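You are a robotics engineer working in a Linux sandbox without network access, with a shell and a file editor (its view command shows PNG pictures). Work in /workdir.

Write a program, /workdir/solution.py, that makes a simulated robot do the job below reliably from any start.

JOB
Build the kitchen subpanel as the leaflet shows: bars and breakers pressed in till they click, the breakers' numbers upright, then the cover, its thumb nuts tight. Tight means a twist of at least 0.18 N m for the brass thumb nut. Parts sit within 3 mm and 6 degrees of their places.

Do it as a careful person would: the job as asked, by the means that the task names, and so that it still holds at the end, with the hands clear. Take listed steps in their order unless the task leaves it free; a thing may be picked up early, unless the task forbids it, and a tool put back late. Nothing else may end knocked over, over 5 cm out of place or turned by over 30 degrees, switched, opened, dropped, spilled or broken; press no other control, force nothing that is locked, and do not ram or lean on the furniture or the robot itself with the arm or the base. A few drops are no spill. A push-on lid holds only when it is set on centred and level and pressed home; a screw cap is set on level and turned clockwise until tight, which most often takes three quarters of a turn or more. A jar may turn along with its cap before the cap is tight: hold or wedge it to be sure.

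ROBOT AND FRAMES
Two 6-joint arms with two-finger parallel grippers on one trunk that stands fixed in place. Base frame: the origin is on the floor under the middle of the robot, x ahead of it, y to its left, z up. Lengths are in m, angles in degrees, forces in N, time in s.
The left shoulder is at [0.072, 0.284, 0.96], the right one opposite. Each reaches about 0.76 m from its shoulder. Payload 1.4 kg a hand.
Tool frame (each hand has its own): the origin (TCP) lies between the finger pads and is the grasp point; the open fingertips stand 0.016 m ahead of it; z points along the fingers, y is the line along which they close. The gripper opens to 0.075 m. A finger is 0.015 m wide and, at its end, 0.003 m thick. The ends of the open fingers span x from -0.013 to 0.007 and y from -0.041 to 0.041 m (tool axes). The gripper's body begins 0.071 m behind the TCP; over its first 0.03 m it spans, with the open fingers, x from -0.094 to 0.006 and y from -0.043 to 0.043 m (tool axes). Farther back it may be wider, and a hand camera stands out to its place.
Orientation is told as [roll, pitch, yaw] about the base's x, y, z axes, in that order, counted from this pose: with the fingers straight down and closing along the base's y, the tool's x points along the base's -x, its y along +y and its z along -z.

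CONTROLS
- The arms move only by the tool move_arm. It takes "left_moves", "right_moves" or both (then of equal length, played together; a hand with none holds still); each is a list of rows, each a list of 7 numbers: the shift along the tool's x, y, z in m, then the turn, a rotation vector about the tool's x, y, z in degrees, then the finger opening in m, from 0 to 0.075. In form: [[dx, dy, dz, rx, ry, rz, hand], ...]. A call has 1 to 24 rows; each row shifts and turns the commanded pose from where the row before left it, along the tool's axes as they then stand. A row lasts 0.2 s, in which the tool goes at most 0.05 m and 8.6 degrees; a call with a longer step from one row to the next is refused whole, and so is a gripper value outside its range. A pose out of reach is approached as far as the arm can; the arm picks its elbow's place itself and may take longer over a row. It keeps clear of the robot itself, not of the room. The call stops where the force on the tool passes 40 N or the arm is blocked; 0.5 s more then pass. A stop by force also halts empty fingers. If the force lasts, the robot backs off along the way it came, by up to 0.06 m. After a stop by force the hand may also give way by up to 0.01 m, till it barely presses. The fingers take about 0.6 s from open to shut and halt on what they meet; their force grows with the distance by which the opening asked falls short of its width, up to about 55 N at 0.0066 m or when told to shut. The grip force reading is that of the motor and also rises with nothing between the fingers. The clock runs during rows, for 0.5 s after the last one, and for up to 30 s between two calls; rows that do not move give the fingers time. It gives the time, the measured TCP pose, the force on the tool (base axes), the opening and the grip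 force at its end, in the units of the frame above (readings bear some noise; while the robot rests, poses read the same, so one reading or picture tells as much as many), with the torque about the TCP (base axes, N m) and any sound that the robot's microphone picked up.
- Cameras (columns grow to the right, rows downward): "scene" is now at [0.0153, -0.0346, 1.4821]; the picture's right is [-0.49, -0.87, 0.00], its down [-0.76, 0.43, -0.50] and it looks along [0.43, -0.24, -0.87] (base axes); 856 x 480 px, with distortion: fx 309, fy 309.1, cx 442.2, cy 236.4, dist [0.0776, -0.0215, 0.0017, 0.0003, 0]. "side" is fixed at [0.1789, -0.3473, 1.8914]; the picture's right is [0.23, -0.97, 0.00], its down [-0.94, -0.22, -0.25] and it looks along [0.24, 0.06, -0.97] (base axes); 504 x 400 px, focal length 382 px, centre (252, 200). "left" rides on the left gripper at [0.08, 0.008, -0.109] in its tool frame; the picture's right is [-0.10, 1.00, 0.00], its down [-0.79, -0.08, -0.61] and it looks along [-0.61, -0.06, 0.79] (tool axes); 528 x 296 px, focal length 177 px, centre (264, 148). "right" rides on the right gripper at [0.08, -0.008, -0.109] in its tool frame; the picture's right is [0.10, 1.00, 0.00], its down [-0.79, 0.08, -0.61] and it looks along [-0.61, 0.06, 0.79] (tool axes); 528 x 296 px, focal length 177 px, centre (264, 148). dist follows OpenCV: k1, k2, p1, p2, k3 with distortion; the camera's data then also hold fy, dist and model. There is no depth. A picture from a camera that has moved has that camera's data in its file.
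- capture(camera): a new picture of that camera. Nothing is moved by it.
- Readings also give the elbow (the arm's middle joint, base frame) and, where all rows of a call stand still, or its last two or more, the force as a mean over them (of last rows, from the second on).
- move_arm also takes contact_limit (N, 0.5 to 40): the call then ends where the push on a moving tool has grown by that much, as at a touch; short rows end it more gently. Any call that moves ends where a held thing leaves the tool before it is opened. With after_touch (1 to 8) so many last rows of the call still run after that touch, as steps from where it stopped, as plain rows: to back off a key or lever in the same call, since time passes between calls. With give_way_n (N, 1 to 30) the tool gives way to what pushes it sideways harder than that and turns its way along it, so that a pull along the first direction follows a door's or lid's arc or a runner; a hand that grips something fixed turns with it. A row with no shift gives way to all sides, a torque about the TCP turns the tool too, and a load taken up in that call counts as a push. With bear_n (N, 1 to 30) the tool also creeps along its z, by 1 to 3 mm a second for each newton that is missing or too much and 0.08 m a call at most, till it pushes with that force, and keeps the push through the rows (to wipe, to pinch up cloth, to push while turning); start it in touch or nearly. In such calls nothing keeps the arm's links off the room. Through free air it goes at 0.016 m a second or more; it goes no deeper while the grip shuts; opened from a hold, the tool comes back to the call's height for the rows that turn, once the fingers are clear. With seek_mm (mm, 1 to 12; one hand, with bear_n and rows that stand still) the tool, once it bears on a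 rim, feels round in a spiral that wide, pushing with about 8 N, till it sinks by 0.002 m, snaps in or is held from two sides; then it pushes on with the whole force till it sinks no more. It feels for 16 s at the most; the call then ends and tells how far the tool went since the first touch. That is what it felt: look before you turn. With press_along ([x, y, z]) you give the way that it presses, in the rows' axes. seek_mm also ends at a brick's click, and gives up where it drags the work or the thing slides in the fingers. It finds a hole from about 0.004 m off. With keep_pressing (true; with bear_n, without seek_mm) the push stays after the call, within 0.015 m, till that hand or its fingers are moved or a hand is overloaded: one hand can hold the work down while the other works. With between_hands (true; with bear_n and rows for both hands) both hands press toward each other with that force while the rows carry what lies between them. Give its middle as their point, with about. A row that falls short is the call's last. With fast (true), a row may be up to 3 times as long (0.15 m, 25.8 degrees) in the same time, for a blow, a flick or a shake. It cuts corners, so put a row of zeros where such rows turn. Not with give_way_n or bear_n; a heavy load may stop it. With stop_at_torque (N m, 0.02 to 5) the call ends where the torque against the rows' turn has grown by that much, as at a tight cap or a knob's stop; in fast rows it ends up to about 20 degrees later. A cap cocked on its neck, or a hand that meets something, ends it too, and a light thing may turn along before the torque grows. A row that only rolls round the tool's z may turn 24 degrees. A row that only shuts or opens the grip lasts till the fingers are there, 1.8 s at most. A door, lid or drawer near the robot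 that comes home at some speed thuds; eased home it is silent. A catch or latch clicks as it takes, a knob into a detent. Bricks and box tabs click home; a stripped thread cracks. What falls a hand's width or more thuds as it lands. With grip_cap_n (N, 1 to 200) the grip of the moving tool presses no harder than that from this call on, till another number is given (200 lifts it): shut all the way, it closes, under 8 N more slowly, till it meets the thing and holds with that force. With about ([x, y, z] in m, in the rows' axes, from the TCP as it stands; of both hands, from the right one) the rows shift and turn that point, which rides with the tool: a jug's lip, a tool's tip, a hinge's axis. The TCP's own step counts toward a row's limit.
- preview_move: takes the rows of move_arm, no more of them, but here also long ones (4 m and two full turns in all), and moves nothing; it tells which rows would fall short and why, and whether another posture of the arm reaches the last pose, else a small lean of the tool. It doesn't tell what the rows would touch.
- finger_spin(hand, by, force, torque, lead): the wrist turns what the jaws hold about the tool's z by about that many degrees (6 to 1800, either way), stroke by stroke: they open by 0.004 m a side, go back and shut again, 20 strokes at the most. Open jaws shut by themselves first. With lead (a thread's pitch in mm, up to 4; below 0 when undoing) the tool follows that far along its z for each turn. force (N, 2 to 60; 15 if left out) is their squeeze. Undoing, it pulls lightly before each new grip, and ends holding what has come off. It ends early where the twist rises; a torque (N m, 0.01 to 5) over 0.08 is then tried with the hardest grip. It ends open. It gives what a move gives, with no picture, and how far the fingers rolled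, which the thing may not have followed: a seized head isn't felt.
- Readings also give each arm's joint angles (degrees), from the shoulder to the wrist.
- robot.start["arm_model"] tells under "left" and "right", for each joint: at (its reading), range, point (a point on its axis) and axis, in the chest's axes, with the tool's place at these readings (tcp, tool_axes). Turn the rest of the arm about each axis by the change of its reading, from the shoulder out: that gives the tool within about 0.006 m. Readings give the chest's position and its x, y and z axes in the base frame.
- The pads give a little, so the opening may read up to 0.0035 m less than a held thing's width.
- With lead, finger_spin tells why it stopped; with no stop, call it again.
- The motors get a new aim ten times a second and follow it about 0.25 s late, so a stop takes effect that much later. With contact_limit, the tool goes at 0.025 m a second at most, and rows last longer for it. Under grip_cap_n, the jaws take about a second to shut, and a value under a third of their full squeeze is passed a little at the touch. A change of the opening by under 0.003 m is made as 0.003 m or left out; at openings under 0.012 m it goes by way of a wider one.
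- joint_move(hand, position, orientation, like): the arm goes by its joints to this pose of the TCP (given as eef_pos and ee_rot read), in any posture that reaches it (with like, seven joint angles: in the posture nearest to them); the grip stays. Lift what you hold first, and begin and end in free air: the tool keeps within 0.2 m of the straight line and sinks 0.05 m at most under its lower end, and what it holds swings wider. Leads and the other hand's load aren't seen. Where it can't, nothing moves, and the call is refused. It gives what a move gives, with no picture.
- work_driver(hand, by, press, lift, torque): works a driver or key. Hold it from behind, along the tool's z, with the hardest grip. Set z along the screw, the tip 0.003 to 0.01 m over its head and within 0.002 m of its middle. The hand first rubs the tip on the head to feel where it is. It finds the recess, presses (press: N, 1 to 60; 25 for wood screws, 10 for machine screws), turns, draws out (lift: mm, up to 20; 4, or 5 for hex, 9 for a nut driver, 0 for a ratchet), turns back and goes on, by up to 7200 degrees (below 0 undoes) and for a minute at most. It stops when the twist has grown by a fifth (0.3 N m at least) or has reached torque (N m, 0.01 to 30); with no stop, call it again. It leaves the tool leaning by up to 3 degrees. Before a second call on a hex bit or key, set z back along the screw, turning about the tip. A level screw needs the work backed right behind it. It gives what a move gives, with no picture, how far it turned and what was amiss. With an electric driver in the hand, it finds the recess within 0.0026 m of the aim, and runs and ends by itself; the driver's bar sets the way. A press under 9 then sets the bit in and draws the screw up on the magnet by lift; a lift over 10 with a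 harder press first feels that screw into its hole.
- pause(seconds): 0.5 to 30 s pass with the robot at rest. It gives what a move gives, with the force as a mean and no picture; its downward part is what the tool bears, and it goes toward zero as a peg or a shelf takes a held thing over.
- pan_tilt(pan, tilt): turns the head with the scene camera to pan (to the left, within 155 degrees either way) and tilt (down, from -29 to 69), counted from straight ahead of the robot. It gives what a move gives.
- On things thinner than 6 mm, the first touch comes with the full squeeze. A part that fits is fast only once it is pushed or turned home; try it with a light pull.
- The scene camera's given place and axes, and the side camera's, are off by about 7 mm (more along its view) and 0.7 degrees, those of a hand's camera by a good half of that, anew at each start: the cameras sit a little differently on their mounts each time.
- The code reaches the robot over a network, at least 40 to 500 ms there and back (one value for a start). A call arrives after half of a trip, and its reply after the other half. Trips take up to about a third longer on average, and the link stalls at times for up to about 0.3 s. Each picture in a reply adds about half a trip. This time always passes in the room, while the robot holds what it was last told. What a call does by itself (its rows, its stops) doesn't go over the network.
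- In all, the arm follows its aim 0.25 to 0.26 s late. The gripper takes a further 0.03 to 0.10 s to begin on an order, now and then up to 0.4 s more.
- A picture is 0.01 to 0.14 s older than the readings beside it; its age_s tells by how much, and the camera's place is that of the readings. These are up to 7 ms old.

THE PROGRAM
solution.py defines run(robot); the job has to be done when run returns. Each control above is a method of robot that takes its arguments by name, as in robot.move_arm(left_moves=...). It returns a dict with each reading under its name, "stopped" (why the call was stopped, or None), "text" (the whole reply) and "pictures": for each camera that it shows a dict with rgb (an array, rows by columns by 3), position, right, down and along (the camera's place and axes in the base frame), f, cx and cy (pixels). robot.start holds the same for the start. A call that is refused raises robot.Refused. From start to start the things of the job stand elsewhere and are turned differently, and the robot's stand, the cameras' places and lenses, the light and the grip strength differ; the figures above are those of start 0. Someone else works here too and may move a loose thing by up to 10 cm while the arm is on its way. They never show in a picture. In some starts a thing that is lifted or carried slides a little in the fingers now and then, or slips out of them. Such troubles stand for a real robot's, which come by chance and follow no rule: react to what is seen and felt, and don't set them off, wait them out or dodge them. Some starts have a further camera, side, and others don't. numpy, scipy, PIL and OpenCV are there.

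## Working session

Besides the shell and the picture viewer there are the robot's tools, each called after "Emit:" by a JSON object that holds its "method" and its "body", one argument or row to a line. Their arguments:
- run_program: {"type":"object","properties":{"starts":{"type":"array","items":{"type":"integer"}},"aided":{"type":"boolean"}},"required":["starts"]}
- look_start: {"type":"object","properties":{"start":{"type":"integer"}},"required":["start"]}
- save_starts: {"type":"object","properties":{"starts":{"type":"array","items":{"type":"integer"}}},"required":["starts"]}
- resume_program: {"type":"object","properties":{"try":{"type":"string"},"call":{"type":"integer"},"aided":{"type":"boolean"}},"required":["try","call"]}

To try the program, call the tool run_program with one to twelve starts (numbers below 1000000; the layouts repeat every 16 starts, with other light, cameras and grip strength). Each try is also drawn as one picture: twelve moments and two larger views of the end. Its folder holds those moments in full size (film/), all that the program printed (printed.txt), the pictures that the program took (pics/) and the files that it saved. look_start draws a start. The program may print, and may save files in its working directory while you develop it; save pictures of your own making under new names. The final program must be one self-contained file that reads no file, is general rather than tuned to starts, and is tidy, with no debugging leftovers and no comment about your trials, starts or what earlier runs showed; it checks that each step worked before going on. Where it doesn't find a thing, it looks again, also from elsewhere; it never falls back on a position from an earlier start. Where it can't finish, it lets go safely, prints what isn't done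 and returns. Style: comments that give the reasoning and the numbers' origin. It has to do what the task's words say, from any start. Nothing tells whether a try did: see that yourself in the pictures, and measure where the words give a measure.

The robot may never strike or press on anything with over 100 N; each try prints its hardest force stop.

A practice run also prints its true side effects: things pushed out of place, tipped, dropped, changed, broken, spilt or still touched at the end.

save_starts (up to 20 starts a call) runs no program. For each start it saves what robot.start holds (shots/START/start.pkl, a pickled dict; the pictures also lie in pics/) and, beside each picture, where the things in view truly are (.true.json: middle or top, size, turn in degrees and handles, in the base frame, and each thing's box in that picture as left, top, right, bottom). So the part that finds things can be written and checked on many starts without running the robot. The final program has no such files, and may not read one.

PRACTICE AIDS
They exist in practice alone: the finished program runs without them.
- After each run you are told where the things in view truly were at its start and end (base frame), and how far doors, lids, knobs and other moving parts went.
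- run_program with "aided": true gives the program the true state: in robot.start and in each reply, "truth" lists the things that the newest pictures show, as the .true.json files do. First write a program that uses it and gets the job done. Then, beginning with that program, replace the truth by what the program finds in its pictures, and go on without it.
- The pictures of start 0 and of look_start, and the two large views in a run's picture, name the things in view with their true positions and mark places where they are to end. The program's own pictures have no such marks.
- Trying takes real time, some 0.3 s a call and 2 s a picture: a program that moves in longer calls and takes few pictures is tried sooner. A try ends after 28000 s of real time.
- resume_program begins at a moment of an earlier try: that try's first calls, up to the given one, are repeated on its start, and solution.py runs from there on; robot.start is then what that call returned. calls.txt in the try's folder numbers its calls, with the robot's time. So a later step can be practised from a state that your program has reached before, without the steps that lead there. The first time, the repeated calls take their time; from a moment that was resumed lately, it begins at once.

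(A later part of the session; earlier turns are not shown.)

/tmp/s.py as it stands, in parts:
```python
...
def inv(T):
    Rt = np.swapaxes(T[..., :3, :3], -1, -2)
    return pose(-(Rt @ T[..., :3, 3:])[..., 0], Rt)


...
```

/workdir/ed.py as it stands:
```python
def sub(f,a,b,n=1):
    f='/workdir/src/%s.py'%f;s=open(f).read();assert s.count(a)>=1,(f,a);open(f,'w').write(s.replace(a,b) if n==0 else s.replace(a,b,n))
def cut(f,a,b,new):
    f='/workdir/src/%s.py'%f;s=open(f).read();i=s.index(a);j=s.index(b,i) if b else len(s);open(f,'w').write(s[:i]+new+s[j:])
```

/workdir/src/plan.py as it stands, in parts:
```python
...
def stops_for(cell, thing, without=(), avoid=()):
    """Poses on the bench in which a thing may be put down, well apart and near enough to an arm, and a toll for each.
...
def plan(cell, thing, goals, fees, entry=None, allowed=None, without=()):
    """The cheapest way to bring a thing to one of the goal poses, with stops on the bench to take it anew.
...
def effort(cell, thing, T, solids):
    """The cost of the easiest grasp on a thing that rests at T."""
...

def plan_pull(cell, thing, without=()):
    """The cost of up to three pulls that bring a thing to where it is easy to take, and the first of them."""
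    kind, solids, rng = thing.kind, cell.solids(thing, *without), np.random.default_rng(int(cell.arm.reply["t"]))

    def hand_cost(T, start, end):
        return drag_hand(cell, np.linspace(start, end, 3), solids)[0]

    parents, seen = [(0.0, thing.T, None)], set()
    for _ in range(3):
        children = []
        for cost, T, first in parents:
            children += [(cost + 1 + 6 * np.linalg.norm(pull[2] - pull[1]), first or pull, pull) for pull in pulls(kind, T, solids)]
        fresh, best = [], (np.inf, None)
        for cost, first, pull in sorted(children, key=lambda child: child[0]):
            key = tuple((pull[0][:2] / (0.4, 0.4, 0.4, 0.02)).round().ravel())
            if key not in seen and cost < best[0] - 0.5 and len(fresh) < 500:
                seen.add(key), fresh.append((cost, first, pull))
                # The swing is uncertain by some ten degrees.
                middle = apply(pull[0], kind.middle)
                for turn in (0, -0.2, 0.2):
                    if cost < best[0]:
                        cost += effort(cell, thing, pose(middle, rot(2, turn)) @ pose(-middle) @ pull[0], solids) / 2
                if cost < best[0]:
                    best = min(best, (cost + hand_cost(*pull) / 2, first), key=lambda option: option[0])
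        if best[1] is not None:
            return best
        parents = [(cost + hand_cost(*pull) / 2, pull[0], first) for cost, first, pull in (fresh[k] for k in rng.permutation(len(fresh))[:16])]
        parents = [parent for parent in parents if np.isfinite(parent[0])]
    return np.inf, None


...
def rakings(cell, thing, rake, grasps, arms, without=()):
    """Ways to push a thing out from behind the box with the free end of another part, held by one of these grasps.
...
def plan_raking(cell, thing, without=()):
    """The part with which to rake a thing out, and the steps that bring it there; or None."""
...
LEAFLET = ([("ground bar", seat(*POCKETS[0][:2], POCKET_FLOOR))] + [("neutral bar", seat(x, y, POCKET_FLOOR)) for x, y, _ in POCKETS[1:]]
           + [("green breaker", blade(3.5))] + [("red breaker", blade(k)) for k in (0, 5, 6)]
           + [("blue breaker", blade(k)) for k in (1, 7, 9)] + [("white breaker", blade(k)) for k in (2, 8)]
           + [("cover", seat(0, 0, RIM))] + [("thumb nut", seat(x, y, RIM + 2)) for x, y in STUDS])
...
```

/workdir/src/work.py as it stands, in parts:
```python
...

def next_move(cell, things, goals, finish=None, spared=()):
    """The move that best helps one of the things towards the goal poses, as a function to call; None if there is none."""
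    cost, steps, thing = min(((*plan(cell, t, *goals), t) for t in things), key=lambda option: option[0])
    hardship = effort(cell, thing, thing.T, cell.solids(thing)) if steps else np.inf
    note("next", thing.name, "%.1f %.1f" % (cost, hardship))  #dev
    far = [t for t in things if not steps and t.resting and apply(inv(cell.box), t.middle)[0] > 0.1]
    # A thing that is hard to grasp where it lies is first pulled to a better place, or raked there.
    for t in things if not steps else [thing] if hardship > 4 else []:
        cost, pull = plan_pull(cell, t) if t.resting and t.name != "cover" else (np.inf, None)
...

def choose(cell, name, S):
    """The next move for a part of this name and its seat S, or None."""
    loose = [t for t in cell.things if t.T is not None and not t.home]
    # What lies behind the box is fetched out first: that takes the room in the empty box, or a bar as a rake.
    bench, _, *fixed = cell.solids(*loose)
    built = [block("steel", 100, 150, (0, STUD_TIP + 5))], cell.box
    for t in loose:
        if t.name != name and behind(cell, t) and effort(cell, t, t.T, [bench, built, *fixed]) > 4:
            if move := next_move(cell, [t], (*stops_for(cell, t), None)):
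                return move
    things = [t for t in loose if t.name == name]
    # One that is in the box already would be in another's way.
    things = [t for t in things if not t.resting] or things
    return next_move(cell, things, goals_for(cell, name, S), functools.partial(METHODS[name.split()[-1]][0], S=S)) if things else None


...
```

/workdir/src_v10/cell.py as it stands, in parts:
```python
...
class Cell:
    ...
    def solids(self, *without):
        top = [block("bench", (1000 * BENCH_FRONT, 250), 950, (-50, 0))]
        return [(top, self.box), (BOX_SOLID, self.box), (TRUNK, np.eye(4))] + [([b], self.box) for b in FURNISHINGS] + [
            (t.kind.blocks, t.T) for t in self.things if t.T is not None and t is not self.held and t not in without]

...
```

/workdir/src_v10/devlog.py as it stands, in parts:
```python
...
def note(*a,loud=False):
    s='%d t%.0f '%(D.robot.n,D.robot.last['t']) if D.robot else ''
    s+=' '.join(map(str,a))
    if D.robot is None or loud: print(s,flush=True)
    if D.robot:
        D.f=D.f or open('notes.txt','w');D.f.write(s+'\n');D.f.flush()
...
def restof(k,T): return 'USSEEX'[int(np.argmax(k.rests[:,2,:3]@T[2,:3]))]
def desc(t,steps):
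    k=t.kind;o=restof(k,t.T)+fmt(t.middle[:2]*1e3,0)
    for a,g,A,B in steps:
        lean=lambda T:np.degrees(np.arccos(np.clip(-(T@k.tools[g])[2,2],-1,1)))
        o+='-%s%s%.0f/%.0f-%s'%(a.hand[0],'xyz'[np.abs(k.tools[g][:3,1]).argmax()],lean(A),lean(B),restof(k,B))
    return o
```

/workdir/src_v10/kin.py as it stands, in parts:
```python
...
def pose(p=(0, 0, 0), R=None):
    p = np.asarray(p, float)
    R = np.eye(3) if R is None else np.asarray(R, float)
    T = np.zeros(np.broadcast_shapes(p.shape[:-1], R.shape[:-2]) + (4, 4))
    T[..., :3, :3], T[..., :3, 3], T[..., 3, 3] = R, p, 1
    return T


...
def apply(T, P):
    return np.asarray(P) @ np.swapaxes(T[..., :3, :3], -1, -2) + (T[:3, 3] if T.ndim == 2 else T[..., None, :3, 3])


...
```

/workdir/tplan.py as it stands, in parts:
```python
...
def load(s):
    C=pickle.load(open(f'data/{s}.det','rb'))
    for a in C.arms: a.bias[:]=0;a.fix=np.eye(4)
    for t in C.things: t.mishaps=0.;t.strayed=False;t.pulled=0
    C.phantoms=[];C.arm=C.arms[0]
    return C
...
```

```bash
cd /workdir && cat src/arm.py src/room.py
```

```text
from parts import *

# Joint 1 has this much slack between motor and link.
SLACK = rad([0.15, 0, 0, 0, 0, 0])
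# The joints' stiffness (N m a radian), from pressing on the bench, and how far each may jump when it breaks loose.
STIFFNESS, JUMP = np.array([85, 80, 80, 11.5, 11.5, 11]), rad([0.08, 0.3, 0.3, 0.1, 0.1, 0.1])
SUBSETS = np.indices((2,) * 6).reshape(6, -1).T.astype(bool)


def friction(q):
    """How far friction holds each joint behind its command. That of joints 2 and 4 grows with the weight they bear."""
    fore, hand = q[1] + q[2], q[1] + q[2] + q[3]
    load = 0.98 * np.sin(q[1]) + 0.54 * np.cos(fore) + 0.13 * np.sin(fore) - 0.19 * np.sin(hand)
    return rad([0.16, 0.12 + 0.5 * abs(load), 0.38, 0.17 + 0.3 * abs(np.sin(hand)), 0.35, 0.3])


class Setback(Exception):
    """A step did not go as meant; what is held has to be put down, and the bench looked at anew."""


class Stopped(Setback):
    """The robot ended a move early."""


class Listener:
    """The robot, with a count of the latches that hold: each snaps as it takes and pops as it lets go."""

    def __init__(self, robot):
        self.robot, self.start, self.latched = robot, robot.start, 0

    def __getattr__(self, control):
        def call(**arguments):
            reply = getattr(self.robot, control)(**arguments)
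            self.latched += str(reply.get("heard")).count("snap") - str(reply.get("heard")).count("pop")
            return reply
        return call


class Arm:
    """One arm: turns its readings into true poses, and true poses into rows of move_arm."""

    def __init__(self, robot, hand):
        self.robot, self.hand, self.mount = robot, hand, mount(hand)
        # Unknown and learnt from pictures: six joint offsets and the shift of the arm's base.
        self.bias, self.doubt = np.zeros(9), np.diag(np.r_[rad([2.0] * 6), [0.015] * 3] ** 2)
        self.fix, self.play = np.eye(4), np.zeros(6)
        self.load = 0.0  # the opening at which the fingers hold something
        self.wound = np.zeros(6)  # what the command has been moved on by without the tool following
        self.read = self.aim = reading(robot.start, hand)
        self.take(robot.start)
        self.opening = min(self.width, 0.075)

    def take(self, reply):
        read = reading(reply, self.hand)
        self.play = np.clip(self.play + read - self.read, -SLACK, SLACK)
        self.read, self.reply, self.width = read, reply, reply[self.hand + "_gripper_width"]
        self.force = np.array(reply.get(self.hand + "_mean force", reply[self.hand + "_ft_force"]))

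    def joints(self):
        return self.read - self.play + self.bias[:6]

    def place(self, joints):
        return self.fix @ pose(self.bias[6:]) @ forward(self.hand, joints)

    def tool(self):
        return self.place(self.joints())

    def solve(self, T):
        return inverse(self.hand, inv(self.fix @ pose(self.bias[6:])) @ T)

    def picture(self):
        cam = Camera(self.robot, self.hand)
        cam.T = self.tool() @ self.mount
        hide_gripper(cam, self.mount, self.width)
        return cam

    def learn(self, eye, spread):
        """Kalman update of the bias from a camera pose that a picture of the box gave."""
        def expected(bias):
            return pose(bias[6:]) @ forward(self.hand, self.read - self.play + bias[:6]) @ self.mount

        def gap(A, B):
            return np.r_[(inv(A) @ B)[:3, 3], logm(A[:3, :3].T @ B[:3, :3])]

        T = expected(self.bias)
        J = np.array([gap(T, expected(self.bias + 1e-5 * e)) / 1e-5 for e in np.eye(9)]).T
        # What constant offsets don't explain: about 1 mm and 0.2 degrees.
        S = J @ self.doubt @ J.T + spread + np.diag(np.r_[[0.001] * 3, rad([0.2] * 3)] ** 2)
        K = self.doubt @ J.T @ np.linalg.inv(S)
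        self.bias, self.doubt = self.bias + K @ gap(T, eye), self.doubt - K @ S @ K.T

    def believe(self, eye):
        """Takes a camera pose seen in a picture as the truth for the moves close by."""
        fix = eye @ inv(self.tool() @ self.mount) @ self.fix
        # Rebuilt from its angles, since rounding errors would grow from picture to picture.
        self.fix = pose(fix[:3, 3], expm(logm(fix[:3, :3])))

    def rows(self, joints, shift, turn):
        """How many rows of this shift (m) and turn (degrees) each step between the joint angles takes."""
        T = forward(self.hand, joints)
        D = inv(T[:-1]) @ T[1:]
        return np.maximum(np.linalg.norm(D[:, :3, 3], axis=1) / shift, np.linalg.norm(logm(D[:, :3, :3]), axis=1) / rad(turn))

    def follow(self, joints, speed=0.2, touch=False, bend=0.0, turning=37, **options):
        """Runs through true joint angles at this speed (m/s) and turning (degrees/s) at most.

        With touch, the way may end against something."""
        way = np.array([self.joints()] + list(joints))
        fine = np.concatenate([way[:1]] + [np.linspace(a, b, 25)[1:] for a, b in zip(way, way[1:])])
        # Near full stretch a short step of the tool is a long one of the elbow, which then overshoots.
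        elbow = np.abs(np.diff(fine[:, 2])) / rad(5 if touch else 9)
        rows = np.r_[0, np.cumsum(np.maximum(self.rows(fine, 0.2 * speed, 0.2 * turning), elbow) + 1e-9)]
        marks = np.linspace(0, rows[-1], int(rows[-1]) + 2)
        way = np.stack([np.interp(marks, rows, column) for column in fine.T], 1)
        # Each moving joint is led by its friction and slack; one that is to stay keeps its command, if that is in bounds.
        lead, aims, band = np.zeros(6), [self.aim], friction(self.read)
        for k in range(1, len(way)):
            step = way[min(k + 1, len(way) - 1)] - way[k - 1]
            lead = np.where(np.abs(step) > rad(0.06), np.sign(step), lead)
            stay = self.read + np.clip(self.aim - self.read, -band, band) + way[k] - way[0]
            aims.append(bend + np.where(lead == 0, stay, way[k] - self.bias[:6] + lead * (friction(way[k]) + SLACK)))
        self.drive(aims, lead, touch, **options)
        self.wound = np.zeros(6)

    def drive(self, aims, lead, touch=False, **options):
        """Runs the aims, and then works out where the command stands: it drifts by about 0.3 mm per root of mm moved."""
        before = self.read
        self.command(aims, **options)
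        band, moved = friction(self.read), self.read - before
        # In free air each joint is inside its friction band, and one that has moved as it was led is near the edge.
        lag = np.clip(aims[-1] - self.read, -band, band)
        lag += 0.6 * (moved * lead > rad(0.12)) * (lead * band - lag)
        self.aim = aims[-1] if touch else self.read + lag
        self.wound = self.wound + aims[-1] - self.aim

    def command(self, aims, shift=0.048, **options):
        """Sends joint aims as rows, split to stay within this shift and within what move_arm takes (0.05 m, 8.6 degrees)."""
        pieces = self.rows(np.array(aims), shift, 8.3).astype(int) + 1
        T = forward(self.hand, np.concatenate([aims[:1]] + [np.linspace(a, b, n + 1)[1:] for a, b, n in zip(aims, aims[1:], pieces)]))
        self.send([[*D[:3, 3], *np.degrees(logm(D[:3, :3])), self.opening] for D in inv(T[:-1]) @ T[1:]], **options)

    def send(self, moves, **options):
        for k in range(0, len(moves), 24):
            self.take(self.robot.move_arm(**{self.hand + "_moves": np.array(moves[k:k + 24], float).tolist()}, **options))
            stop = self.reply["stopped"] or next((key for key in self.reply if "out of reach" in key), None)
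            if stop:
                self.aim = self.read
                raise Stopped(stop)
            if self.width < self.load - 0.004:
                raise Setback("the fingers lost their hold")

    def line(self, *poses, speed=0.1, touch=False, bend=0.0):
        """Moves the tool along straight lines through true poses."""
        steps, start = [], self.tool()
        for T in poses:
            shift, turn = T[:3, 3] - start[:3, 3], logm(start[:3, :3].T @ T[:3, :3])
            n = int(max(np.linalg.norm(shift) / 0.01, np.linalg.norm(turn) / rad(4))) + 1
            steps += [pose(start[:3, 3] + shift * k / n, start[:3, :3] @ expm(turn * k / n)) for k in range(1, n + 1)]
            start = T
        self.follow(self.solve(np.array(steps))[0], speed, touch, bend)

    def nudge(self, J, want):
        """One short move by want, to which the joints add J per radian. Returns what it was expected to bring.

        Turning a joint round takes its command through the friction band, and that way adds drift. So of all subsets
        of the joints the one with the least expected miss moves."""
        band, shifts, best = friction(self.read), jacobian(self.hand, self.read)[:3], (np.inf,)
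        for subset in SUBSETS[1:]:
            A = J * subset
            step = np.linalg.solve(A.T @ A + 1e-4 * np.eye(6), A.T @ want)
            lead = np.sign(step) * subset
            extra = subset * (lead * (band + SLACK) - self.play - self.aim + self.read)
            cost = ((J @ step - want) ** 2).sum() + 2e-4 * min(np.linalg.norm(shifts @ (step + extra)), 0.02)
            cost += ((0.2 * J * extra) ** 2 + (A * JUMP) ** 2).sum()
            if cost < best[0]:
                best = cost, step, extra, lead
        self.drive(np.linspace(self.aim, self.aim + best[1] + best[2], 3), best[3])
        return J @ best[1]

    def settle(self, T, within, about, height=0.25, turn=0.04, tries=4):
        """Short moves till a point of the tool is where it would be at T. Returns the miss that is left.

        Joint 2 has by far the most friction, so a miss along its arc counts only by the factor height, a turn by turn."""
        J, weights = jacobian(self.hand, self.joints(), about), np.diag([1, 1, height, turn, turn, turn])
        weights[:2, 2] = -J[:2, 1] / J[2, 1]
        if tries and np.linalg.norm(weights @ offset(self.tool(), T, about)) > 0.008:
            self.line(T)
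        miss = weights @ offset(self.tool(), T, about)
        for _ in range(tries):
            if np.linalg.norm(miss) < within:
                break
            before, expected = miss, self.nudge(weights @ J, miss)
            miss = weights @ offset(self.tool(), T, about)
            if (before - miss) @ expected > 0.35 * expected @ expected:
                self.wound = np.zeros(6)
            elif (np.abs(self.wound) > 2 * friction(self.read) + rad(0.3)).any():
                # More than friction holds the arm back: it touches something.
                self.aim = self.aim + self.wound
                self.relax()
                break
        return np.linalg.norm(miss)

    def over(self, T, height, about):
        """The pose from which joint 2 alone lowers a point of the tool by this height to where it is at T."""
        joints = self.solve(T)[0]
        joints[1] += height / jacobian(self.hand, joints, about)[2, 1]
        return self.place(joints)

    def bend(self, force, about):
        """How far the command has to lie beyond the joints for a point of the tool to bear with this force."""
        return np.asarray(force, float) @ jacobian(self.hand, self.joints(), about)[:3] / STIFFNESS

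    def lower(self, T, about):
        """Sinks by joint 2 alone till a point of the tool is as low as at T, or bears on something. Returns the readings due.

        It isn't known how much of its friction band the command has yet to cross, so no step is longer than the way left."""
        lever, band, arm_moves = jacobian(self.hand, self.joints(), about)[2, 1], friction(self.read)[1], False
        for _ in range(5):
            left, aim = offset(self.tool(), T, about)[2] / lever, self.aim.copy()
            if left < rad(0.1):
                break
            aim[1] += left
            self.command([self.aim, aim, aim], 0.006)
            share = 1 - offset(self.tool(), T, about)[2] / lever / left
            stuck, arm_moves = arm_moves and share < 0.4, arm_moves or share * left > rad(0.15)
            if arm_moves:
                aim[1] = self.read[1] + band if share > 0.6 else max(aim[1], self.read[1] + band)
            self.aim = aim
            if stuck or aim[1] > self.read[1] + 3 * band:
                break
        return self.read + np.eye(6)[1] * offset(self.tool(), T, about)[2] / lever

    def towards(self, T, about, free):
        """The tool's pose after those shifts of a point and turns (base axes) towards pose T for which free is 1."""
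        miss, point = offset(self.tool(), T, about) * free, apply(self.tool(), about)
        return pose(point + miss[:3], expm(miss[3:])) @ pose(-point) @ self.tool()

    def slide(self, poses, about, free):
        """Moves on in touch through the poses. Each step adds all that is missing to the command, which makes up for rubbing."""
        for T in poses:
            aim = self.aim + self.solve(self.towards(T, about, free))[0] - self.joints()
            self.command([self.aim, aim], 0.004)
            self.aim = aim

    def push(self, forces, about, joints, speed=0.05):
        """Sets the command off from these joint readings so that a point of the tool bears with each of the forces in turn."""
        aims = list(joints + self.bend(np.atleast_2d(forces), about) + friction(joints) * np.eye(6)[1])
        self.command([self.aim] + aims + aims[-1:] * 2, 0.2 * speed)
        self.aim = aims[-1]

    def relax(self):
        """Takes the command back to where the tool is, so that it doesn't spring when it comes free."""
        band = friction(self.read) / 2
        self.drive([self.aim, self.read + np.clip(self.aim - self.read, -band, band)], np.zeros(6), True)
        self.wound = np.zeros(6)

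    def grip(self, opening, **options):
        self.opening, self.load = float(np.clip(opening, 0, 0.075)), 0.0
        self.send([[0] * 6 + [self.opening]], **options)
from arm import *

BENCH = 0.73
# What stands round the box on the bench, as keep-out volumes in the box's frame: the shelf with its leaflets and posts,
# the bottle, the tap, the cartons.
FURNISHINGS = [block("bench", (200, 450), 950, (88, 450)), block("bench", (200, 250), (-265, -220), (0, 90)),
               block("bench", (200, 250), (355, 400), (0, 90)), block("bench", (-80, -40), (-520, -480), (0, 74)),
               block("bench", (-100, 20), (-700, -580), (0, 20)), block("bench", (-70, 160), (-670, -610), (0, 175)),
               block("bench", (-170, 85), (465, 530), (0, 28))]
BENCH_FRONT = -0.245
# The robot's own platform and mast, in the base frame.
TRUNK = [block("bench", (-200, 165), 430, (0, 950)), block("bench", (-100, 50), 50, (950, 1600))]
BOX_SOLID = frame("steel", 100, 150, (0, RIM), 3) + [block("steel", 80, 135, (0, 27.5))] + [
    b for x, y in STUDS for b in (block("steel", (x - 15, x + 15), (y - 15, y + 15), (RIM - 2, RIM)), disc("tin", x, y, 3, (RIM, STUD_TIP)))]


def gripper_balls():
    """Balls that fill the shut gripper: x, y, z, radius (tool frame), and the share of the opening by which each moves."""
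    balls = []
    for z in np.array([14.6, 11, 7, 1, -7, -16, -27, -40, -53]) / 1000:
        x1, thick = (np.interp(-z, -FINGER[:, 0], FINGER[:, k]) for k in (2, 3))
        # What a finger touches things with is its convex hull, whose back edge runs straight from tip to root.
        x0, r = np.interp(-z, (-0.016, 0.052), (-0.006, -0.092)), thick / 2
        for side in (-1, 1):
            xs = np.linspace(x0 + 1.4 * r, x1 - r, int((x1 - x0 - thick) / max(0.009, 1.7 * r)) + 2)
            balls += [(x, side * r, z, r, side / 2) for x in xs]
            balls += [(x0 + 0.004, side * y, z, 0.0025, side / 2) for y in (0.0025, thick - 0.0025) if r > 0.004]
    # The body, its motor, the wrist and the camera on its stick, each with 3 mm to spare: they are placed less exactly.
    balls += [(x, y, -0.086, 0.019, 0) for x in (-0.079, -0.056, -0.032, -0.009) for y in (-0.028, 0, 0.028)]
    balls += [(x, y, z, 0.007, 0) for x in (-0.091, 0.003) for y in (-0.041, 0.041) for z in (-0.074, -0.098)]
    balls += [(-CRANK, 0, -0.125, 0.04, 0), (-CRANK, 0, -HAND, 0.043, 0), (0.08, 0, -0.112, 0.025, 0),
              (0.048, 0, -0.12, 0.018, 0), (0.015, 0, -0.12, 0.018, 0)]
    return np.array(balls)


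GRIPPER = gripper_balls()


def hand_balls(opening):
    """The gripper's balls (x, y, z, radius) at this opening, or at each of several."""
    return GRIPPER[:, :4] + np.multiply.outer(opening, GRIPPER[:, 4:] * (0, 1, 0, 0))


def hand_gap(T, opening, solids):
    """The least gap between the gripper and the solids, for each of the tool poses."""
    return clearance(apply(T, hand_balls(opening)[..., :3]), GRIPPER[:, 3], solids)


def up(T, height):
    return pose((0, 0, height)) @ T


def back(T, distance):
    return T @ pose((0, 0, -distance))


def lattice(low, high, step):
    """Points that fill a block, its faces included, at most a step apart."""
    return np.stack(np.meshgrid(*[np.linspace(a, b, int((b - a) / step) + 2) for a, b in zip(low, high)]), -1).reshape(-1, 3)


def clearance(P, radii, solids, most=0.03):
    """Per row of P (rows, balls, 3): the least gap between its balls and the solids, given as (blocks, pose)."""
    flat, r = P.reshape(-1, 3).astype(np.float32), np.tile(radii.astype(np.float32), len(P))
    gap = np.full(len(flat), most, np.float32)
    x, y, z = (np.ascontiguousarray(flat[:, k]) for k in range(3))
    sole, wide = z - r - most, radii.max() + most
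    for blocks, T in solids:
        lo, hi = np.array([b[0] for b in blocks]), np.array([b[1] for b in blocks])
        mid, half = apply(T, (lo.min(0) + hi.max(0)) / 2), np.abs(T[:3, :3]) @ (hi.max(0) - lo.min(0)) / 2
        near = np.nonzero((sole < mid[2] + half[2]) & (np.abs(y - np.float32(mid[1])) < half[1] + wide))[0]
        near = near[np.abs(x[near] - mid[0]) < half[0] + r[near] + most]
        if len(near):
            Q = apply(inv(T), flat[near]).T.astype(np.float32)
            least = gap[near] + r[near]
            for a, b in zip(lo.astype(np.float32), hi.astype(np.float32)):
                d = np.maximum(a[:, None] - Q, Q - b[:, None])
                least = np.minimum(least, np.sqrt((np.maximum(d, 0) ** 2).sum(0)) + np.minimum(d.max(0), 0))
            gap[near] = least - r[near]
    return gap.reshape(P.shape[:2]).min(1)


def link_balls(arm, joints):
    """Centres of balls of 0.04 m round the forearm and the wrist's first link."""
    frames = chain(arm.hand, joints)
    elbow, knuckle, wrist = (frames[k][..., :3, 3] + arm.bias[6:] for k in (2, 3, 4))
    return np.stack([elbow, (elbow + knuckle) / 2, (elbow + 3 * knuckle) / 4, knuckle, (knuckle + wrist) / 2], -2)


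def strain(joints, spare, care=1.0):
    """A cost for postures near a joint's end or at full stretch; infinite where the arm can't work with that much care."""
    margin = np.minimum(joints - LOW, HIGH - joints).min(-1)
    cost = np.maximum(1 - margin / rad(15), 0) ** 2 + 2 * np.maximum(1 - spare / 0.045, 0) ** 2 + 8 * np.maximum(1 - spare / 0.016, 0) ** 2
    return np.where((margin > care * rad(4)) & (spare > care * 0.005) & (np.abs(joints[..., 0]) < rad(80)), cost, np.inf)


def route(arm, start, goal, solids, balls):
    """Joint waypoints from the start to the goal that keep the balls (tool frame) and the links clear, or None."""
    def survey_way(way):
        """Along joint angles: the gaps, and how far the balls have gone."""
        P = apply(arm.place(way), balls[:, :3])
        gap = np.minimum(clearance(P, balls[:, 3], solids), clearance(link_balls(arm, way), np.full(5, 0.04), solids))
        return gap, np.r_[0, np.cumsum(np.linalg.norm(np.diff(P, axis=0), axis=2).max(1))]

    def toll(gap, wanted, least):
        """25 mm of room are wanted, since the arm trails its command; near its ends a way may be as tight as they are."""
        return 200 * np.maximum(np.minimum(wanted, 0.025) - gap, 0) + 2000 * np.maximum(min(least, 0.008) - 0.001 - gap, 0)

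    def exits(q):
        """Straight ways out from a posture, each with its least cost: up, towards the arm's base, and back along the fingers."""
        T, inward, lengths = arm.place(q), -np.array([np.cos(q[0]), np.sin(q[0]), 0]), np.arange(0, 0.26, 0.0125)
        found = [(0.0, 0.0, [q])]
        for way in (np.array([0, 0, 1]), inward + (0, 0, 1), inward + (0, 0, 0.2), -T[:3, 2]):
            poses = pose(np.outer(lengths, way / np.linalg.norm(way))) @ T
            # The way is drawn in where it is beyond the reach, and the hand tilts where the wrist ends.
            for _ in range(3):
                poses = pose(np.outer(np.maximum(np.minimum(0.02, lengths / 4) - arm.solve(poses)[1], 0), inward)) @ poses
            joints = np.clip(arm.solve(poses)[0], np.minimum(LOW + rad(4), q), np.maximum(HIGH - rad(4), q))
            gap, gone = survey_way(joints)
            tolls = np.maximum.accumulate(toll(gap, gap[0] + 0.2 * gone, gap[0]))
            found += [(5 * gone[k] + tolls[k], 5 * gone[k], list(joints[:k + 1:2])) for k in (2, 4, 6, 10, 14, 20)]
        return found

    outs, ins, best = exits(start), exits(goal), (np.inf, None)
    pairs = [(max(a[0] + b[1], a[1] + b[0]), a[1] + b[1], a[2] + b[2][::-1]) for a in outs for b in ins]
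    for least, length, marks in sorted(pairs, key=lambda pair: pair[0])[:200]:
        if least >= best[0] - 0.1:
            break
        gap, gone = survey_way(np.concatenate([np.linspace(p, q, int(np.abs(q - p).max() / 0.03) + 2) for p, q in zip(marks, marks[1:])]))
        cost = length + toll(gap, np.minimum(gap[0] + 0.2 * gone, gap[-1] + 0.2 * (gone[-1] - gone)), min(gap[0], gap[-1])).max()
        if cost < best[0] and gap.min() > min(gap[0], gap[-1], 0) - 0.003:
            best = cost, marks[1:]
    return best[1]
```

```bash
cd /workdir && python top.py 3 8 9 11 && cat src/cell.py
```

```text
from colours import *
from devlog import *  #dev


class Thing:
    """A part: its pose T (None: not known), and whether it is fitted."""

    def __init__(self, name, T=None):
        self.name, self.T, self.home = name, T, False
        self.lead = 0.0  # by how much the pictures so far favour this way to lie over the next best
        self.strayed, self.pulled = False, 0  # whether it has been lost, and how often it has been dragged
        self.pressed, self.turned = 0, 0  # how often it has been pressed again, and by how many degrees screwed down
        self.mishaps = 0.0  # per grasp: how much went wrong with it or one like it

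    kind = property(lambda self: KINDS[self.name])
    shape = property(lambda self: self.kind.shape)
    middle = property(lambda self: apply(self.T, self.kind.middle))
    resting = property(lambda self: self.kind.resting(self.T))

    def blame(self, g, amount):
        """Makes grasp number g dearer, and those within some 30 degrees and 2 cm of it."""
        tools = self.kind.tools[:, :3] / (1, 1, 1, 0.03)
        self.mishaps = self.mishaps + amount * np.exp(-2 * ((tools - tools[g]) ** 2).sum((1, 2)))


def planar(T, shift, turn, tip=0.0):
    """Prior spread (columns of a twist in T's axes) of a thing that rests on a level face."""
    R = T[:3, :3].T
    return np.block([[R * (shift, shift, tip * 0.03), np.zeros((3, 3))], [np.zeros((3, 3)), R * (tip, tip, turn)]])


def diagonal(*roots):
    return scipy.linalg.block_diag(*roots)


def loose(shift, turn):
    return np.diag([shift] * 3 + [rad(turn)] * 3)


class Cell:
    """The robot, what is known of the bench, and the moves and looks that all steps are made of."""

    def __init__(self, robot):
        self.robot, self.box, self.things, self.bench_colours = Listener(robot), None, [], {}
        self.arms = [Arm(self.robot, "left"), Arm(self.robot, "right")]
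        # The thing in a hand, and the tool's pose in that thing's frame: as last seen, and as it was gripped.
        self.held = self.grasp = self.anchor = None
        self.down, self.slid = None, False  # the way its weight pulled when it was lifted (tool axes), and whether it followed
        self.arm, self.origin = self.arms[0], None  # the arm that moved last, and where it took the thing
        self.phantoms = []  # where a closer look showed that a thing is not

    foot = property(lambda self: inv(self.grasp)[:3, 3])
    clicked = property(lambda self: [t for t in self.things if t.home and t.name.endswith(("bar", "breaker"))])

    def solids(self, *without):
        top = [block("bench", (1000 * BENCH_FRONT, 250), 950, (-50, 0))]
        return [(top, self.box), (BOX_SOLID, self.box), (TRUNK, np.eye(4))] + [([b], self.box) for b in FURNISHINGS] + [
            (t.kind.blocks, t.T) for t in self.things if t.T is not None and t is not self.held and t not in without]

    def balls(self, arm):
        balls = hand_balls(arm.width)
        if self.held and arm.load:
            load = apply(inv(self.grasp), lattice(self.held.shape.low, self.held.shape.high, 0.025))
            balls = np.r_[balls, np.c_[load, np.zeros(len(load))]]
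        return balls

    def park(self, arm):
        goal = rad([65 if arm.hand == "left" else -65, -10, 10, -8, 0, 0])
        if np.abs(arm.joints() - goal).max() > rad(10):
            if self.box is None:
                arm.follow([np.r_[arm.joints()[0], goal[1:]], goal])
            else:
                self.travel(arm, goal)

    def travel(self, arm, goal, vias=()):
        """Goes to these joint angles by way of the others, with the other arm out of the way."""
        if abs(goal[0] - rad(65 if arm.hand == "left" else -65)) > 1e-9:
            self.park(self.arms[1 - self.arms.index(arm)])
        self.arm, arm.fix = arm, np.eye(4)
        marks = [arm.joints(), *vias, goal]
        legs = [route(arm, start, end, self.solids(), self.balls(arm)) for start, end in zip(marks, marks[1:])]
        if None not in legs:
            arm.follow(sum(legs, []))
        elif vias:
            self.travel(arm, goal)
        else:
            raise Setback("no clear way for the arm")

    def viewpoint(self, arm, target, eye, roll=None, room=0.029):
        """Joint angles that bring the camera near the eye point, with the target above the fingers in its picture."""
        rng = np.random.default_rng(0)
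        eyes = eye + rng.normal(size=(6000, 3)) * rng.uniform(0, 0.12, (6000, 1))
        sight = target - eyes
        sight /= np.linalg.norm(sight, axis=1, keepdims=True)
        right = np.cross(rng.normal(size=sight.shape), sight)
        right /= np.linalg.norm(right, axis=1, keepdims=True)
        T = pose(eyes, np.stack([right, np.cross(sight, right), sight], -1) @ rot(0, rad(-21))) @ inv(arm.mount)
        joints, spare = arm.solve(T)
        cost = np.linalg.norm(eyes - eye, axis=1) + 0.03 * strain(joints, spare) + 0.01 * np.abs(joints[:, 4])
        cost += 0.01 * np.abs(joints[:, 5]) if roll is None else 0.05 * np.abs(joints[:, 5] - roll)
        order = np.argsort(cost)[:min(300, np.isfinite(cost).sum())]
        balls = self.balls(arm)
        clear = order[clearance(apply(T[order], balls[:, :3]), balls[:, 3], self.solids() + self.unseen()) > room]
        return joints[clear[0]] if len(clear) else None

    def unseen(self):
        """Till all things are found, the whole bench counts as covered to the height of the tallest."""
        known = self.things and all(t.T is not None for t in self.things)
        return [] if known else [([block("bench", 250, 950, (0, 105))], self.box)]

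    def scene(self, cam=None, arm=None):
        """All placed things as (shape, pose), the box first, and the Things that go with them."""
        if self.held and arm:
            self.held.T = cam.T @ inv(arm.mount) @ inv(self.grasp)
        placed = [t for t in self.things if t.T is not None and (arm or t is not self.held)]
        return [(BOX, self.box)] + [(t.shape, t.T) for t in placed], [None] + placed

    def locate(self, arm, cam, shift=0.003, turn=0.5):
        """Corrects the camera's pose by the box and what is fixed in it, if enough of that shows."""
        shapes, things = self.scene(cam, arm)
        guess = cam.T
        fit = Fit(cam, shapes, [k for k, t in enumerate(things) if t is None or t.home], [], loose(shift, turn), BENCH)
        self.last_locate = (fit.count, max(fit.share[0], fit.borne), fit.x * 1e3, fit.share[0], fit.borne)  #dev
        if fit.count < 150 or max(fit.share[0], fit.borne) < 0.4:
            cam.T = guess
            return None
        arm.learn(cam.T, fit.spread)
        arm.believe(cam.T)
        return fit

    def calibrate(self, arm):
        """Four views of the box from different postures give the camera's mount and the joints' offsets."""
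        side, views = 1 if arm.hand == "left" else -1, []
        for dx, dy, height, roll in ((-0.15, 0.1, 0.32, 0), (-0.05, 0.15, 0.27, 70), (-0.2, 0, 0.24, -60), (0, 0.05, 0.29, 0)):
            joints = self.viewpoint(arm, apply(self.box, (0, 0, 0.03)), apply(self.box, (dx, side * dy, height)), side * rad(roll))
            if joints is not None:
                self.travel(arm, joints)
                views.append((arm.picture(), arm.read, arm.play))
        arm.mount = true_mount(arm.hand, [v[0] for v in views], arm.width)
        for k, (cam, arm.read, arm.play) in enumerate(views):
            arm.fix = np.eye(4)
            cam.T = arm.tool() @ arm.mount
            hide_gripper(cam, arm.mount, arm.width)
            self.locate(arm, cam, *((0.015, 2.5) if k == 0 else (0.007, 1.2)))
        return [v[0] for v in views]

    def refit(self, arm, cam, thing, shift=0.004, turn=4, tip=0.0):
        """Refines the pose of a resting thing in a picture. Returns the share of its edges that were found."""
        shapes, things = self.scene(cam, arm)
        k = things.index(thing)
        fit = Fit(cam, shapes, [k], [k], diagonal(np.zeros((6, 0)), planar(thing.T, shift, rad(turn), rad(tip))), BENCH)
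        thing.T = fit.things[k][1]
        return fit
```

View /workdir/v/a.png

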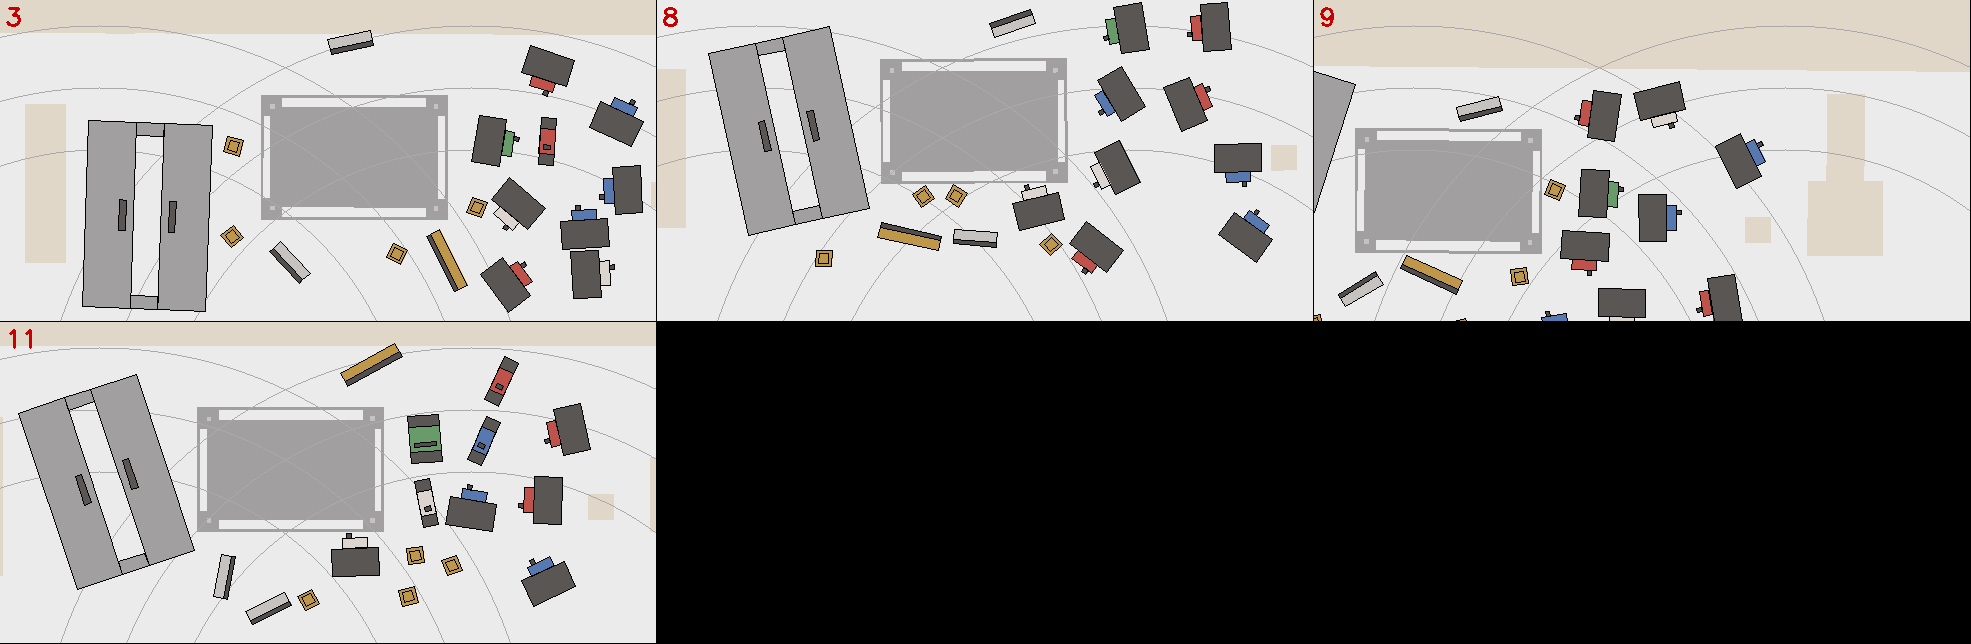

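```bash
cd /workdir && cat ed.py && cat > e45.py <<'EOF'
from ed import *
cut('work','def next_move(cell','def choose(cell',
'''def by_pull(cell, thing, without=(), most=np.inf):
    """The move that drags a thing to where it is easier to take, if that costs less than most."""
    cost, pull = plan_pull(cell, thing, without) if thing.resting and thing.name != "cover" else (np.inf, None)
    note("pull", thing.name, "%.1f" % cost, thing.pulled, len(without))  #dev
    return functools.partial(drag, cell, thing, *pull) if cost + thing.pulled < most else None


def by_rake(cell, thing, without=()):
    """The move that rakes a thing from the far half of the bench, if there is one."""
    raking = thing.resting and apply(inv(cell.box), thing.middle)[0] > 0.1 and plan_raking(cell, thing, without)
    return functools.partial(transfer, cell, *raking, functools.partial(sweep, thing=thing)) if raking else None


def next_move(cell, things, goals, finish=None, spared=()):
    """The move that best helps one of the things towards the goal poses, as a function to call; None if there is none."""
    cost, steps, thing = min(((*plan(cell, t, *goals), t) for t in things), key=lambda option: option[0])
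    if steps:
        hardship = effort(cell, thing, thing.T, cell.solids(thing))
        note("next", thing.name, "%.1f %.1f" % (cost, hardship))  #dev
        return hardship > 4 and by_pull(cell, thing, most=hardship) or functools.partial(transfer, cell, thing, steps, finish)
    for remedy in (by_rake, by_pull) if any(behind(cell, t) for t in things) else (by_pull, by_rake):
        for t in things:
            if move := remedy(cell, t):
                return move
        # It is hemmed in: that neighbour goes whose absence, with that of the nearer ones, frees it.
        for t in things if len(spared) < 2 else ():
            others = [o for o in cell.things if o.T is not None and not o.home and o is not t and o not in spared and o.name != "cover"]
            others = sorted(others, key=lambda o: np.linalg.norm(o.middle - t.middle))[:5]
            for k, other in enumerate(others):
                if plan(cell, t, *goals, without=others[:k + 1])[1] or remedy(cell, t, others[:k + 1]):
                    stops = stops_for(cell, other, avoid=[(t.middle, 0.2), (other.middle, 0.1)])
                    if move := next_move(cell, [other], (*stops, None), spared=(*spared, t)):
                        return move
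    return None


''')
EOF
python e45.py && grep -n "def choose" -B5 -A3 src/work.py && cat > tplan2.py <<'EOF'
from tplan import *
work.note=lambda *a,**k:print("  ",*a) if a[0]!='next' else 0
for s in sys.argv[1:]:
  C=load(s)
  for name,S in LEAFLET[:3]:
    S=C.box@S
    for it in range(12):
        t0=time.time();m=choose(C,name,S)
        if m is None: print(s,'NONE');break
        u=m.args[1];print(s,'%.0fs'%(time.time()-t0),m.func.__name__,u.name,restof(u.kind,u.T),fmt(apply(inv(C.box),u.middle)[:2]*1e3,0),desc(u,m.args[2]) if m.func is transfer else fmt((m.args[4]-m.args[3])[:2]*1e3,0),flush=True)
        if m.func is drag: u.T=m.args[2];u.pulled+=1
        elif len(m.args[2])>1 or m.args[3] is None: u.T=m.args[2][0][3]
        elif m.args[3].func is sweep:
            t=m.args[3].keywords['thing'];arm,g=m.args[2][0][:2];t0=time.time();o=rakings(C,t,u,u.kind.tools[g][None],[arm]);print('   stroke %.1f'%o[0][0],fmt((o[0][3][-1]-o[0][3][0])[:2,3]*1e3,0),'%.0fs'%(time.time()-t0))
            t.T=pose((o[0][3][-1]-o[0][3][0])[:3,3]*(1-.012/np.linalg.norm((o[0][3][-1]-o[0][3][0])[:3,3])))@t.T
        else: u.T,u.home=S,True;break
EOF
(timeout 550 python tplan2.py 3 9 > o1.txt 2>&1 & timeout 550 python tplan2.py 8 11 > o2.txt 2>&1; wait; cat o1.txt o2.txt)
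```

```text
def sub(f,a,b,n=1):
    f='/workdir/src/%s.py'%f;s=open(f).read();assert s.count(a)>=1,(f,a);open(f,'w').write(s.replace(a,b) if n==0 else s.replace(a,b,n))
def cut(f,a,b,new):
    f='/workdir/src/%s.py'%f;s=open(f).read();i=s.index(a);j=s.index(b,i) if b else len(s);open(f,'w').write(s[:i]+new+s[j:])
615-                    if move := next_move(cell, [other], (*stops, None), spared=(*spared, t)):
616-                        return move
617-    return None
618-
619-
620:def choose(cell, name, S):
621-    """The next move for a part of this name and its seat S, or None."""
622-    loose = [t for t in cell.things if t.T is not None and not t.home]
623-    # What lies behind the box is fetched out first: that takes the room in the empty box, or a bar as a rake.
3 3s transfer ground bar S [-167 -150] S[380 -260]-rz30/60-E-rx40/58-E
3 3s transfer ground bar E [-185 -512] E[361 -623]-rx40/58-E
   stroke 1.5 [-37 246] 1s
3 1s transfer ground bar E [-185 -512] E[361 -623]-rx70/23-U
3 4s transfer neutral bar S [-169 103] S[378 -7]-rz30/60-E-rx50/40-U-rx10/10-U
3 2s transfer neutral bar E [-185 -512] E[361 -623]-rx50/40-U-rx10/10-U
3 2s transfer neutral bar U [-185 -512] U[361 -623]-rx10/10-U
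   pull neutral bar 1.9 0 0
3 2s drag neutral bar S [150 240] [-60 0]
3 2s transfer neutral bar S [102 247] S[650 136]-lz40/50-E-rx50/40-U-rx0/0-U
3 2s transfer neutral bar E [-185 178] E[362 68]-rx50/40-U-rx0/0-U
3 1s transfer neutral bar U [-185 -512] U[361 -623]-rx0/0-U
   pull red breaker 5.6 0 0
9 39s drag red breaker S [125 -238] [37 65]
9 4s transfer ground bar S [-135 26] S[358 271]-lz30/60-E-lx30/42-E
9 4s transfer ground bar E [-126 -346] E[365 -101]-lx30/42-E
   stroke 0.3 [-8 -66] 4s
   pull red breaker 5.2 1 0
9 37s drag red breaker S [150 -240] [-26 15]
   pull red breaker 6.3 2 0
9 26s drag red breaker S [125 -224] [-26 -15]
9 7s transfer ground bar E [-126 -346] E[365 -101]-lx40/42-E
   stroke 1.0 [17 -203] 6s
9 1s transfer ground bar E [-126 -346] E[365 -101]-lx40/50-U-lx0/4-U
9 1s transfer ground bar U [-185 392] U[311 637]-lx0/4-U
9 3s transfer neutral bar S [-160 141] S[334 386]-lz30/60-E-lx50/40-U-lx0/0-U
9 2s transfer neutral bar E [-185 392] E[311 637]-lx50/40-U-lx0/0-U
9 2s transfer neutral bar U [-185 392] U[311 637]-lx0/0-U
   pull neutral bar 10.4 0 0
9 7s drag neutral bar S [150 -240] [15 26]
   pull neutral bar 9.0 1 0
9 2s drag neutral bar S [159 -216] [-39 22]
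   pull neutral bar inf 2 0
9 9s transfer neutral bar S [125 -191] S[616 52]-lz30/60-E-lx50/40-U-lx0/0-U
9 1s transfer neutral bar E [-161 250] E[333 494]-lx50/40-U-lx0/0-U
9 1s transfer neutral bar U [-185 392] U[311 637]-lx0/0-U
8 12s transfer green breaker S [148 -243] S[753 -292]-rz60/60-S
8 3s transfer ground bar S [-186 104] S[419 53]-rz30/60-E-rx40/58-E
8 4s transfer ground bar E [-138 -24] E[468 -75]-rx40/58-E
   stroke 1.5 [-7 -189] 2s
8 1s transfer ground bar E [-138 -24] E[468 -75]-rx50/40-U-rx20/31-U
8 1s transfer ground bar U [-185 -560] U[422 -611]-rx20/31-U
8 3s transfer neutral bar S [-189 -2] S[416 -53]-rz30/60-E-rx50/40-U-lx20/20-U
8 2s transfer neutral bar E [-185 -560] E[422 -611]-rx50/40-U-lx20/20-U
8 2s transfer neutral bar U [-185 -12] U[420 -63]-lx20/20-U
   pull neutral bar 3.0 0 0
8 2s drag neutral bar S [150 -240] [-53 -91]
8 2s transfer neutral bar S [113 -312] S[720 -362]-rz50/40-E-rx50/40-U-rx0/4-U
8 2s transfer neutral bar E [-185 -560] E[422 -611]-rx50/40-U-rx0/4-U
8 1s transfer neutral bar U [-185 -560] U[422 -611]-rx0/4-U
11 9s transfer green breaker U [50 -216] U[612 -224]-ry30/30-U-ry10/52-S
11 8s transfer green breaker U [-185 -548] U[378 -556]-ry10/52-S
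   stroke 1.1 [-21 -122] 2s
   pull ground bar 4.0 0 0
11 2s drag ground bar S [150 -240] [-120 0]
11 2s transfer ground bar S [30 -240] S[593 -248]-rz20/20-S-rz30/60-E-rx60/36-U
11 2s transfer ground bar S [-185 -322] S[378 -330]-rz20/70-E-rx60/36-U
11 1s transfer ground bar E [-149 -0] E[413 -9]-rx60/36-U
11 7s transfer neutral bar S [-173 107] S[390 99]-rz70/20-E-rx40/50-U-lx10/11-U
11 4s transfer neutral bar E [-185 -322] E[378 -330]-rx40/50-U-lx10/11-U
11 4s transfer neutral bar U [-173 107] U[389 99]-lx10/11-U
11 3s transfer neutral bar S [-224 36] S[339 27]-lz30/60-E-lx50/40-U-rx10/11-U
11 1s transfer neutral bar E [-185 404] E[378 396]-lx50/40-U-rx10/11-U
11 1s transfer neutral bar U [-185 71] U[378 63]-rx10/11-U
```

```bash
cd /workdir && cat > e46.py <<'EOF'
from ed import *
sub('plan','def plan_pull(cell, thing, without=()):\n    """The cost of up to three pulls that bring a thing to where it is easy to take, and the first of them."""',
 'def plan_pull(cell, thing, without, most):\n    """The first of up to three pulls that bring a thing to where it is easy to take, if they cost less than most."""')
sub('plan','fresh, best = [], (np.inf, None)','fresh, best = [], (most, None)')
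sub('plan','''        if best[1] is not None:
            return best
''','''        if best[1] is not None:
            note("pull", thing.name, "%.1f" % best[0], thing.pulled, len(without))  #dev
            return best[1]
''')
sub('plan','''        parents = [parent for parent in parents if np.isfinite(parent[0])]
    return np.inf, None''','''        parents = [parent for parent in parents if parent[0] < most - 2]
    return None''')
cut('work','    cost, pull = plan_pull(cell, thing, without) if','def by_rake','''    pull = thing.resting and thing.name != "cover" and plan_pull(cell, thing, without, most - thing.pulled)
    return functools.partial(drag, cell, thing, *pull) if pull else None


''')
sub('work','''    for remedy in (by_rake, by_pull) if any(behind(cell, t) for t in things) else (by_pull, by_rake):
''','''    # Rather than pull a thing awkwardly, room is made for it.
    remedies = [functools.partial(by_pull, most=5), by_pull]
    for remedy in [by_rake] + remedies if any(behind(cell, t) for t in things) else remedies + [by_rake]:
''')
EOF
python e46.py && sed -i 's/^work.note=lambda/import plan as P_\nP_.note=work.note=lambda/' tplan2.py && sed -i 's/^import plan as P_/P_=sys.modules["plan"]/' tplan2.py && (timeout 550 python tplan2.py 9 > o1.txt 2>&1 & timeout 550 python tplan2.py 11 8 > o2.txt 2>&1; wait; cat o1.txt o2.txt)
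```

```text
   pull red breaker 2.1 0 1
   pull white breaker 1.9 0 0
9 36s drag white breaker S [136 -342] [-52 -30]
   pull red breaker 4.3 0 0
9 34s drag red breaker S [125 -238] [60 -104]
9 7s transfer ground bar S [-135 26] S[358 271]-lz30/60-E-lx40/42-E
9 5s transfer ground bar E [-126 -346] E[365 -101]-lx40/42-E
   stroke 1.0 [17 -203] 6s
9 1s transfer ground bar E [-126 -346] E[365 -101]-lx40/50-U-lx0/4-U
9 1s transfer ground bar U [-185 392] U[311 637]-lx0/4-U
9 2s transfer neutral bar S [-160 141] S[334 386]-lz30/60-E-lx50/40-U-lx0/0-U
9 2s transfer neutral bar E [-185 392] E[311 637]-lx50/40-U-lx0/0-U
9 2s transfer neutral bar U [-185 392] U[311 637]-lx0/0-U
   pull neutral bar 2.3 0 0
9 3s drag neutral bar S [150 -240] [-90 0]
9 6s transfer neutral bar S [82 -245] S[573 -2]-rz40/40-S-rz30/60-E-lx50/40-U-lx0/0-U
9 4s transfer neutral bar S [-185 -560] S[304 -315]-rz30/60-E-lx50/40-U-lx0/0-U
9 1s transfer neutral bar E [-102 -417] E[388 -173]-lx50/40-U-lx0/0-U
9 1s transfer neutral bar U [-185 392] U[311 637]-lx0/0-U
11 7s transfer green breaker U [50 -216] U[612 -224]-ry30/30-U-ry10/52-S
11 6s transfer green breaker U [-185 -548] U[378 -556]-ry10/52-S
   stroke 1.1 [-21 -122] 2s
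   pull ground bar 4.0 0 0
11 1s drag ground bar S [150 -240] [-120 0]
11 2s transfer ground bar S [30 -240] S[593 -248]-rz20/20-S-rz30/60-E-rx60/36-U
11 1s transfer ground bar S [-185 -322] S[378 -330]-rz20/70-E-rx60/36-U
11 1s transfer ground bar E [-149 -0] E[413 -9]-rx60/36-U
11 7s transfer neutral bar S [-173 107] S[390 99]-rz70/20-E-rx40/50-U-lx10/11-U
11 4s transfer neutral bar E [-185 -322] E[378 -330]-rx40/50-U-lx10/11-U
11 4s transfer neutral bar U [-173 107] U[389 99]-lx10/11-U
11 3s transfer neutral bar S [-224 36] S[339 27]-lz30/60-E-lx50/40-U-rx10/11-U
11 1s transfer neutral bar E [-185 404] E[378 396]-lx50/40-U-rx10/11-U
11 1s transfer neutral bar U [-185 71] U[378 63]-rx10/11-U
8 10s transfer green breaker S [148 -243] S[753 -292]-rz60/60-S
8 3s transfer ground bar S [-186 104] S[419 53]-rz30/60-E-rx40/58-E
8 3s transfer ground bar E [-138 -24] E[468 -75]-rx40/58-E
   stroke 1.5 [-7 -189] 1s
8 0s transfer ground bar E [-138 -24] E[468 -75]-rx50/40-U-rx20/31-U
8 1s transfer ground bar U [-185 -560] U[422 -611]-rx20/31-U
8 3s transfer neutral bar S [-189 -2] S[416 -53]-rz30/60-E-rx50/40-U-lx20/20-U
8 2s transfer neutral bar E [-185 -560] E[422 -611]-rx50/40-U-lx20/20-U
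8 2s transfer neutral bar U [-185 -12] U[420 -63]-lx20/20-U
   pull neutral bar 3.0 0 0
8 1s drag neutral bar S [150 -240] [-53 -91]
8 2s transfer neutral bar S [113 -312] S[720 -362]-rz50/40-E-rx50/40-U-rx0/4-U
8 1s transfer neutral bar E [-185 -560] E[422 -611]-rx50/40-U-rx0/4-U
8 1s transfer neutral bar U [-185 -560] U[422 -611]-rx0/4-U
```

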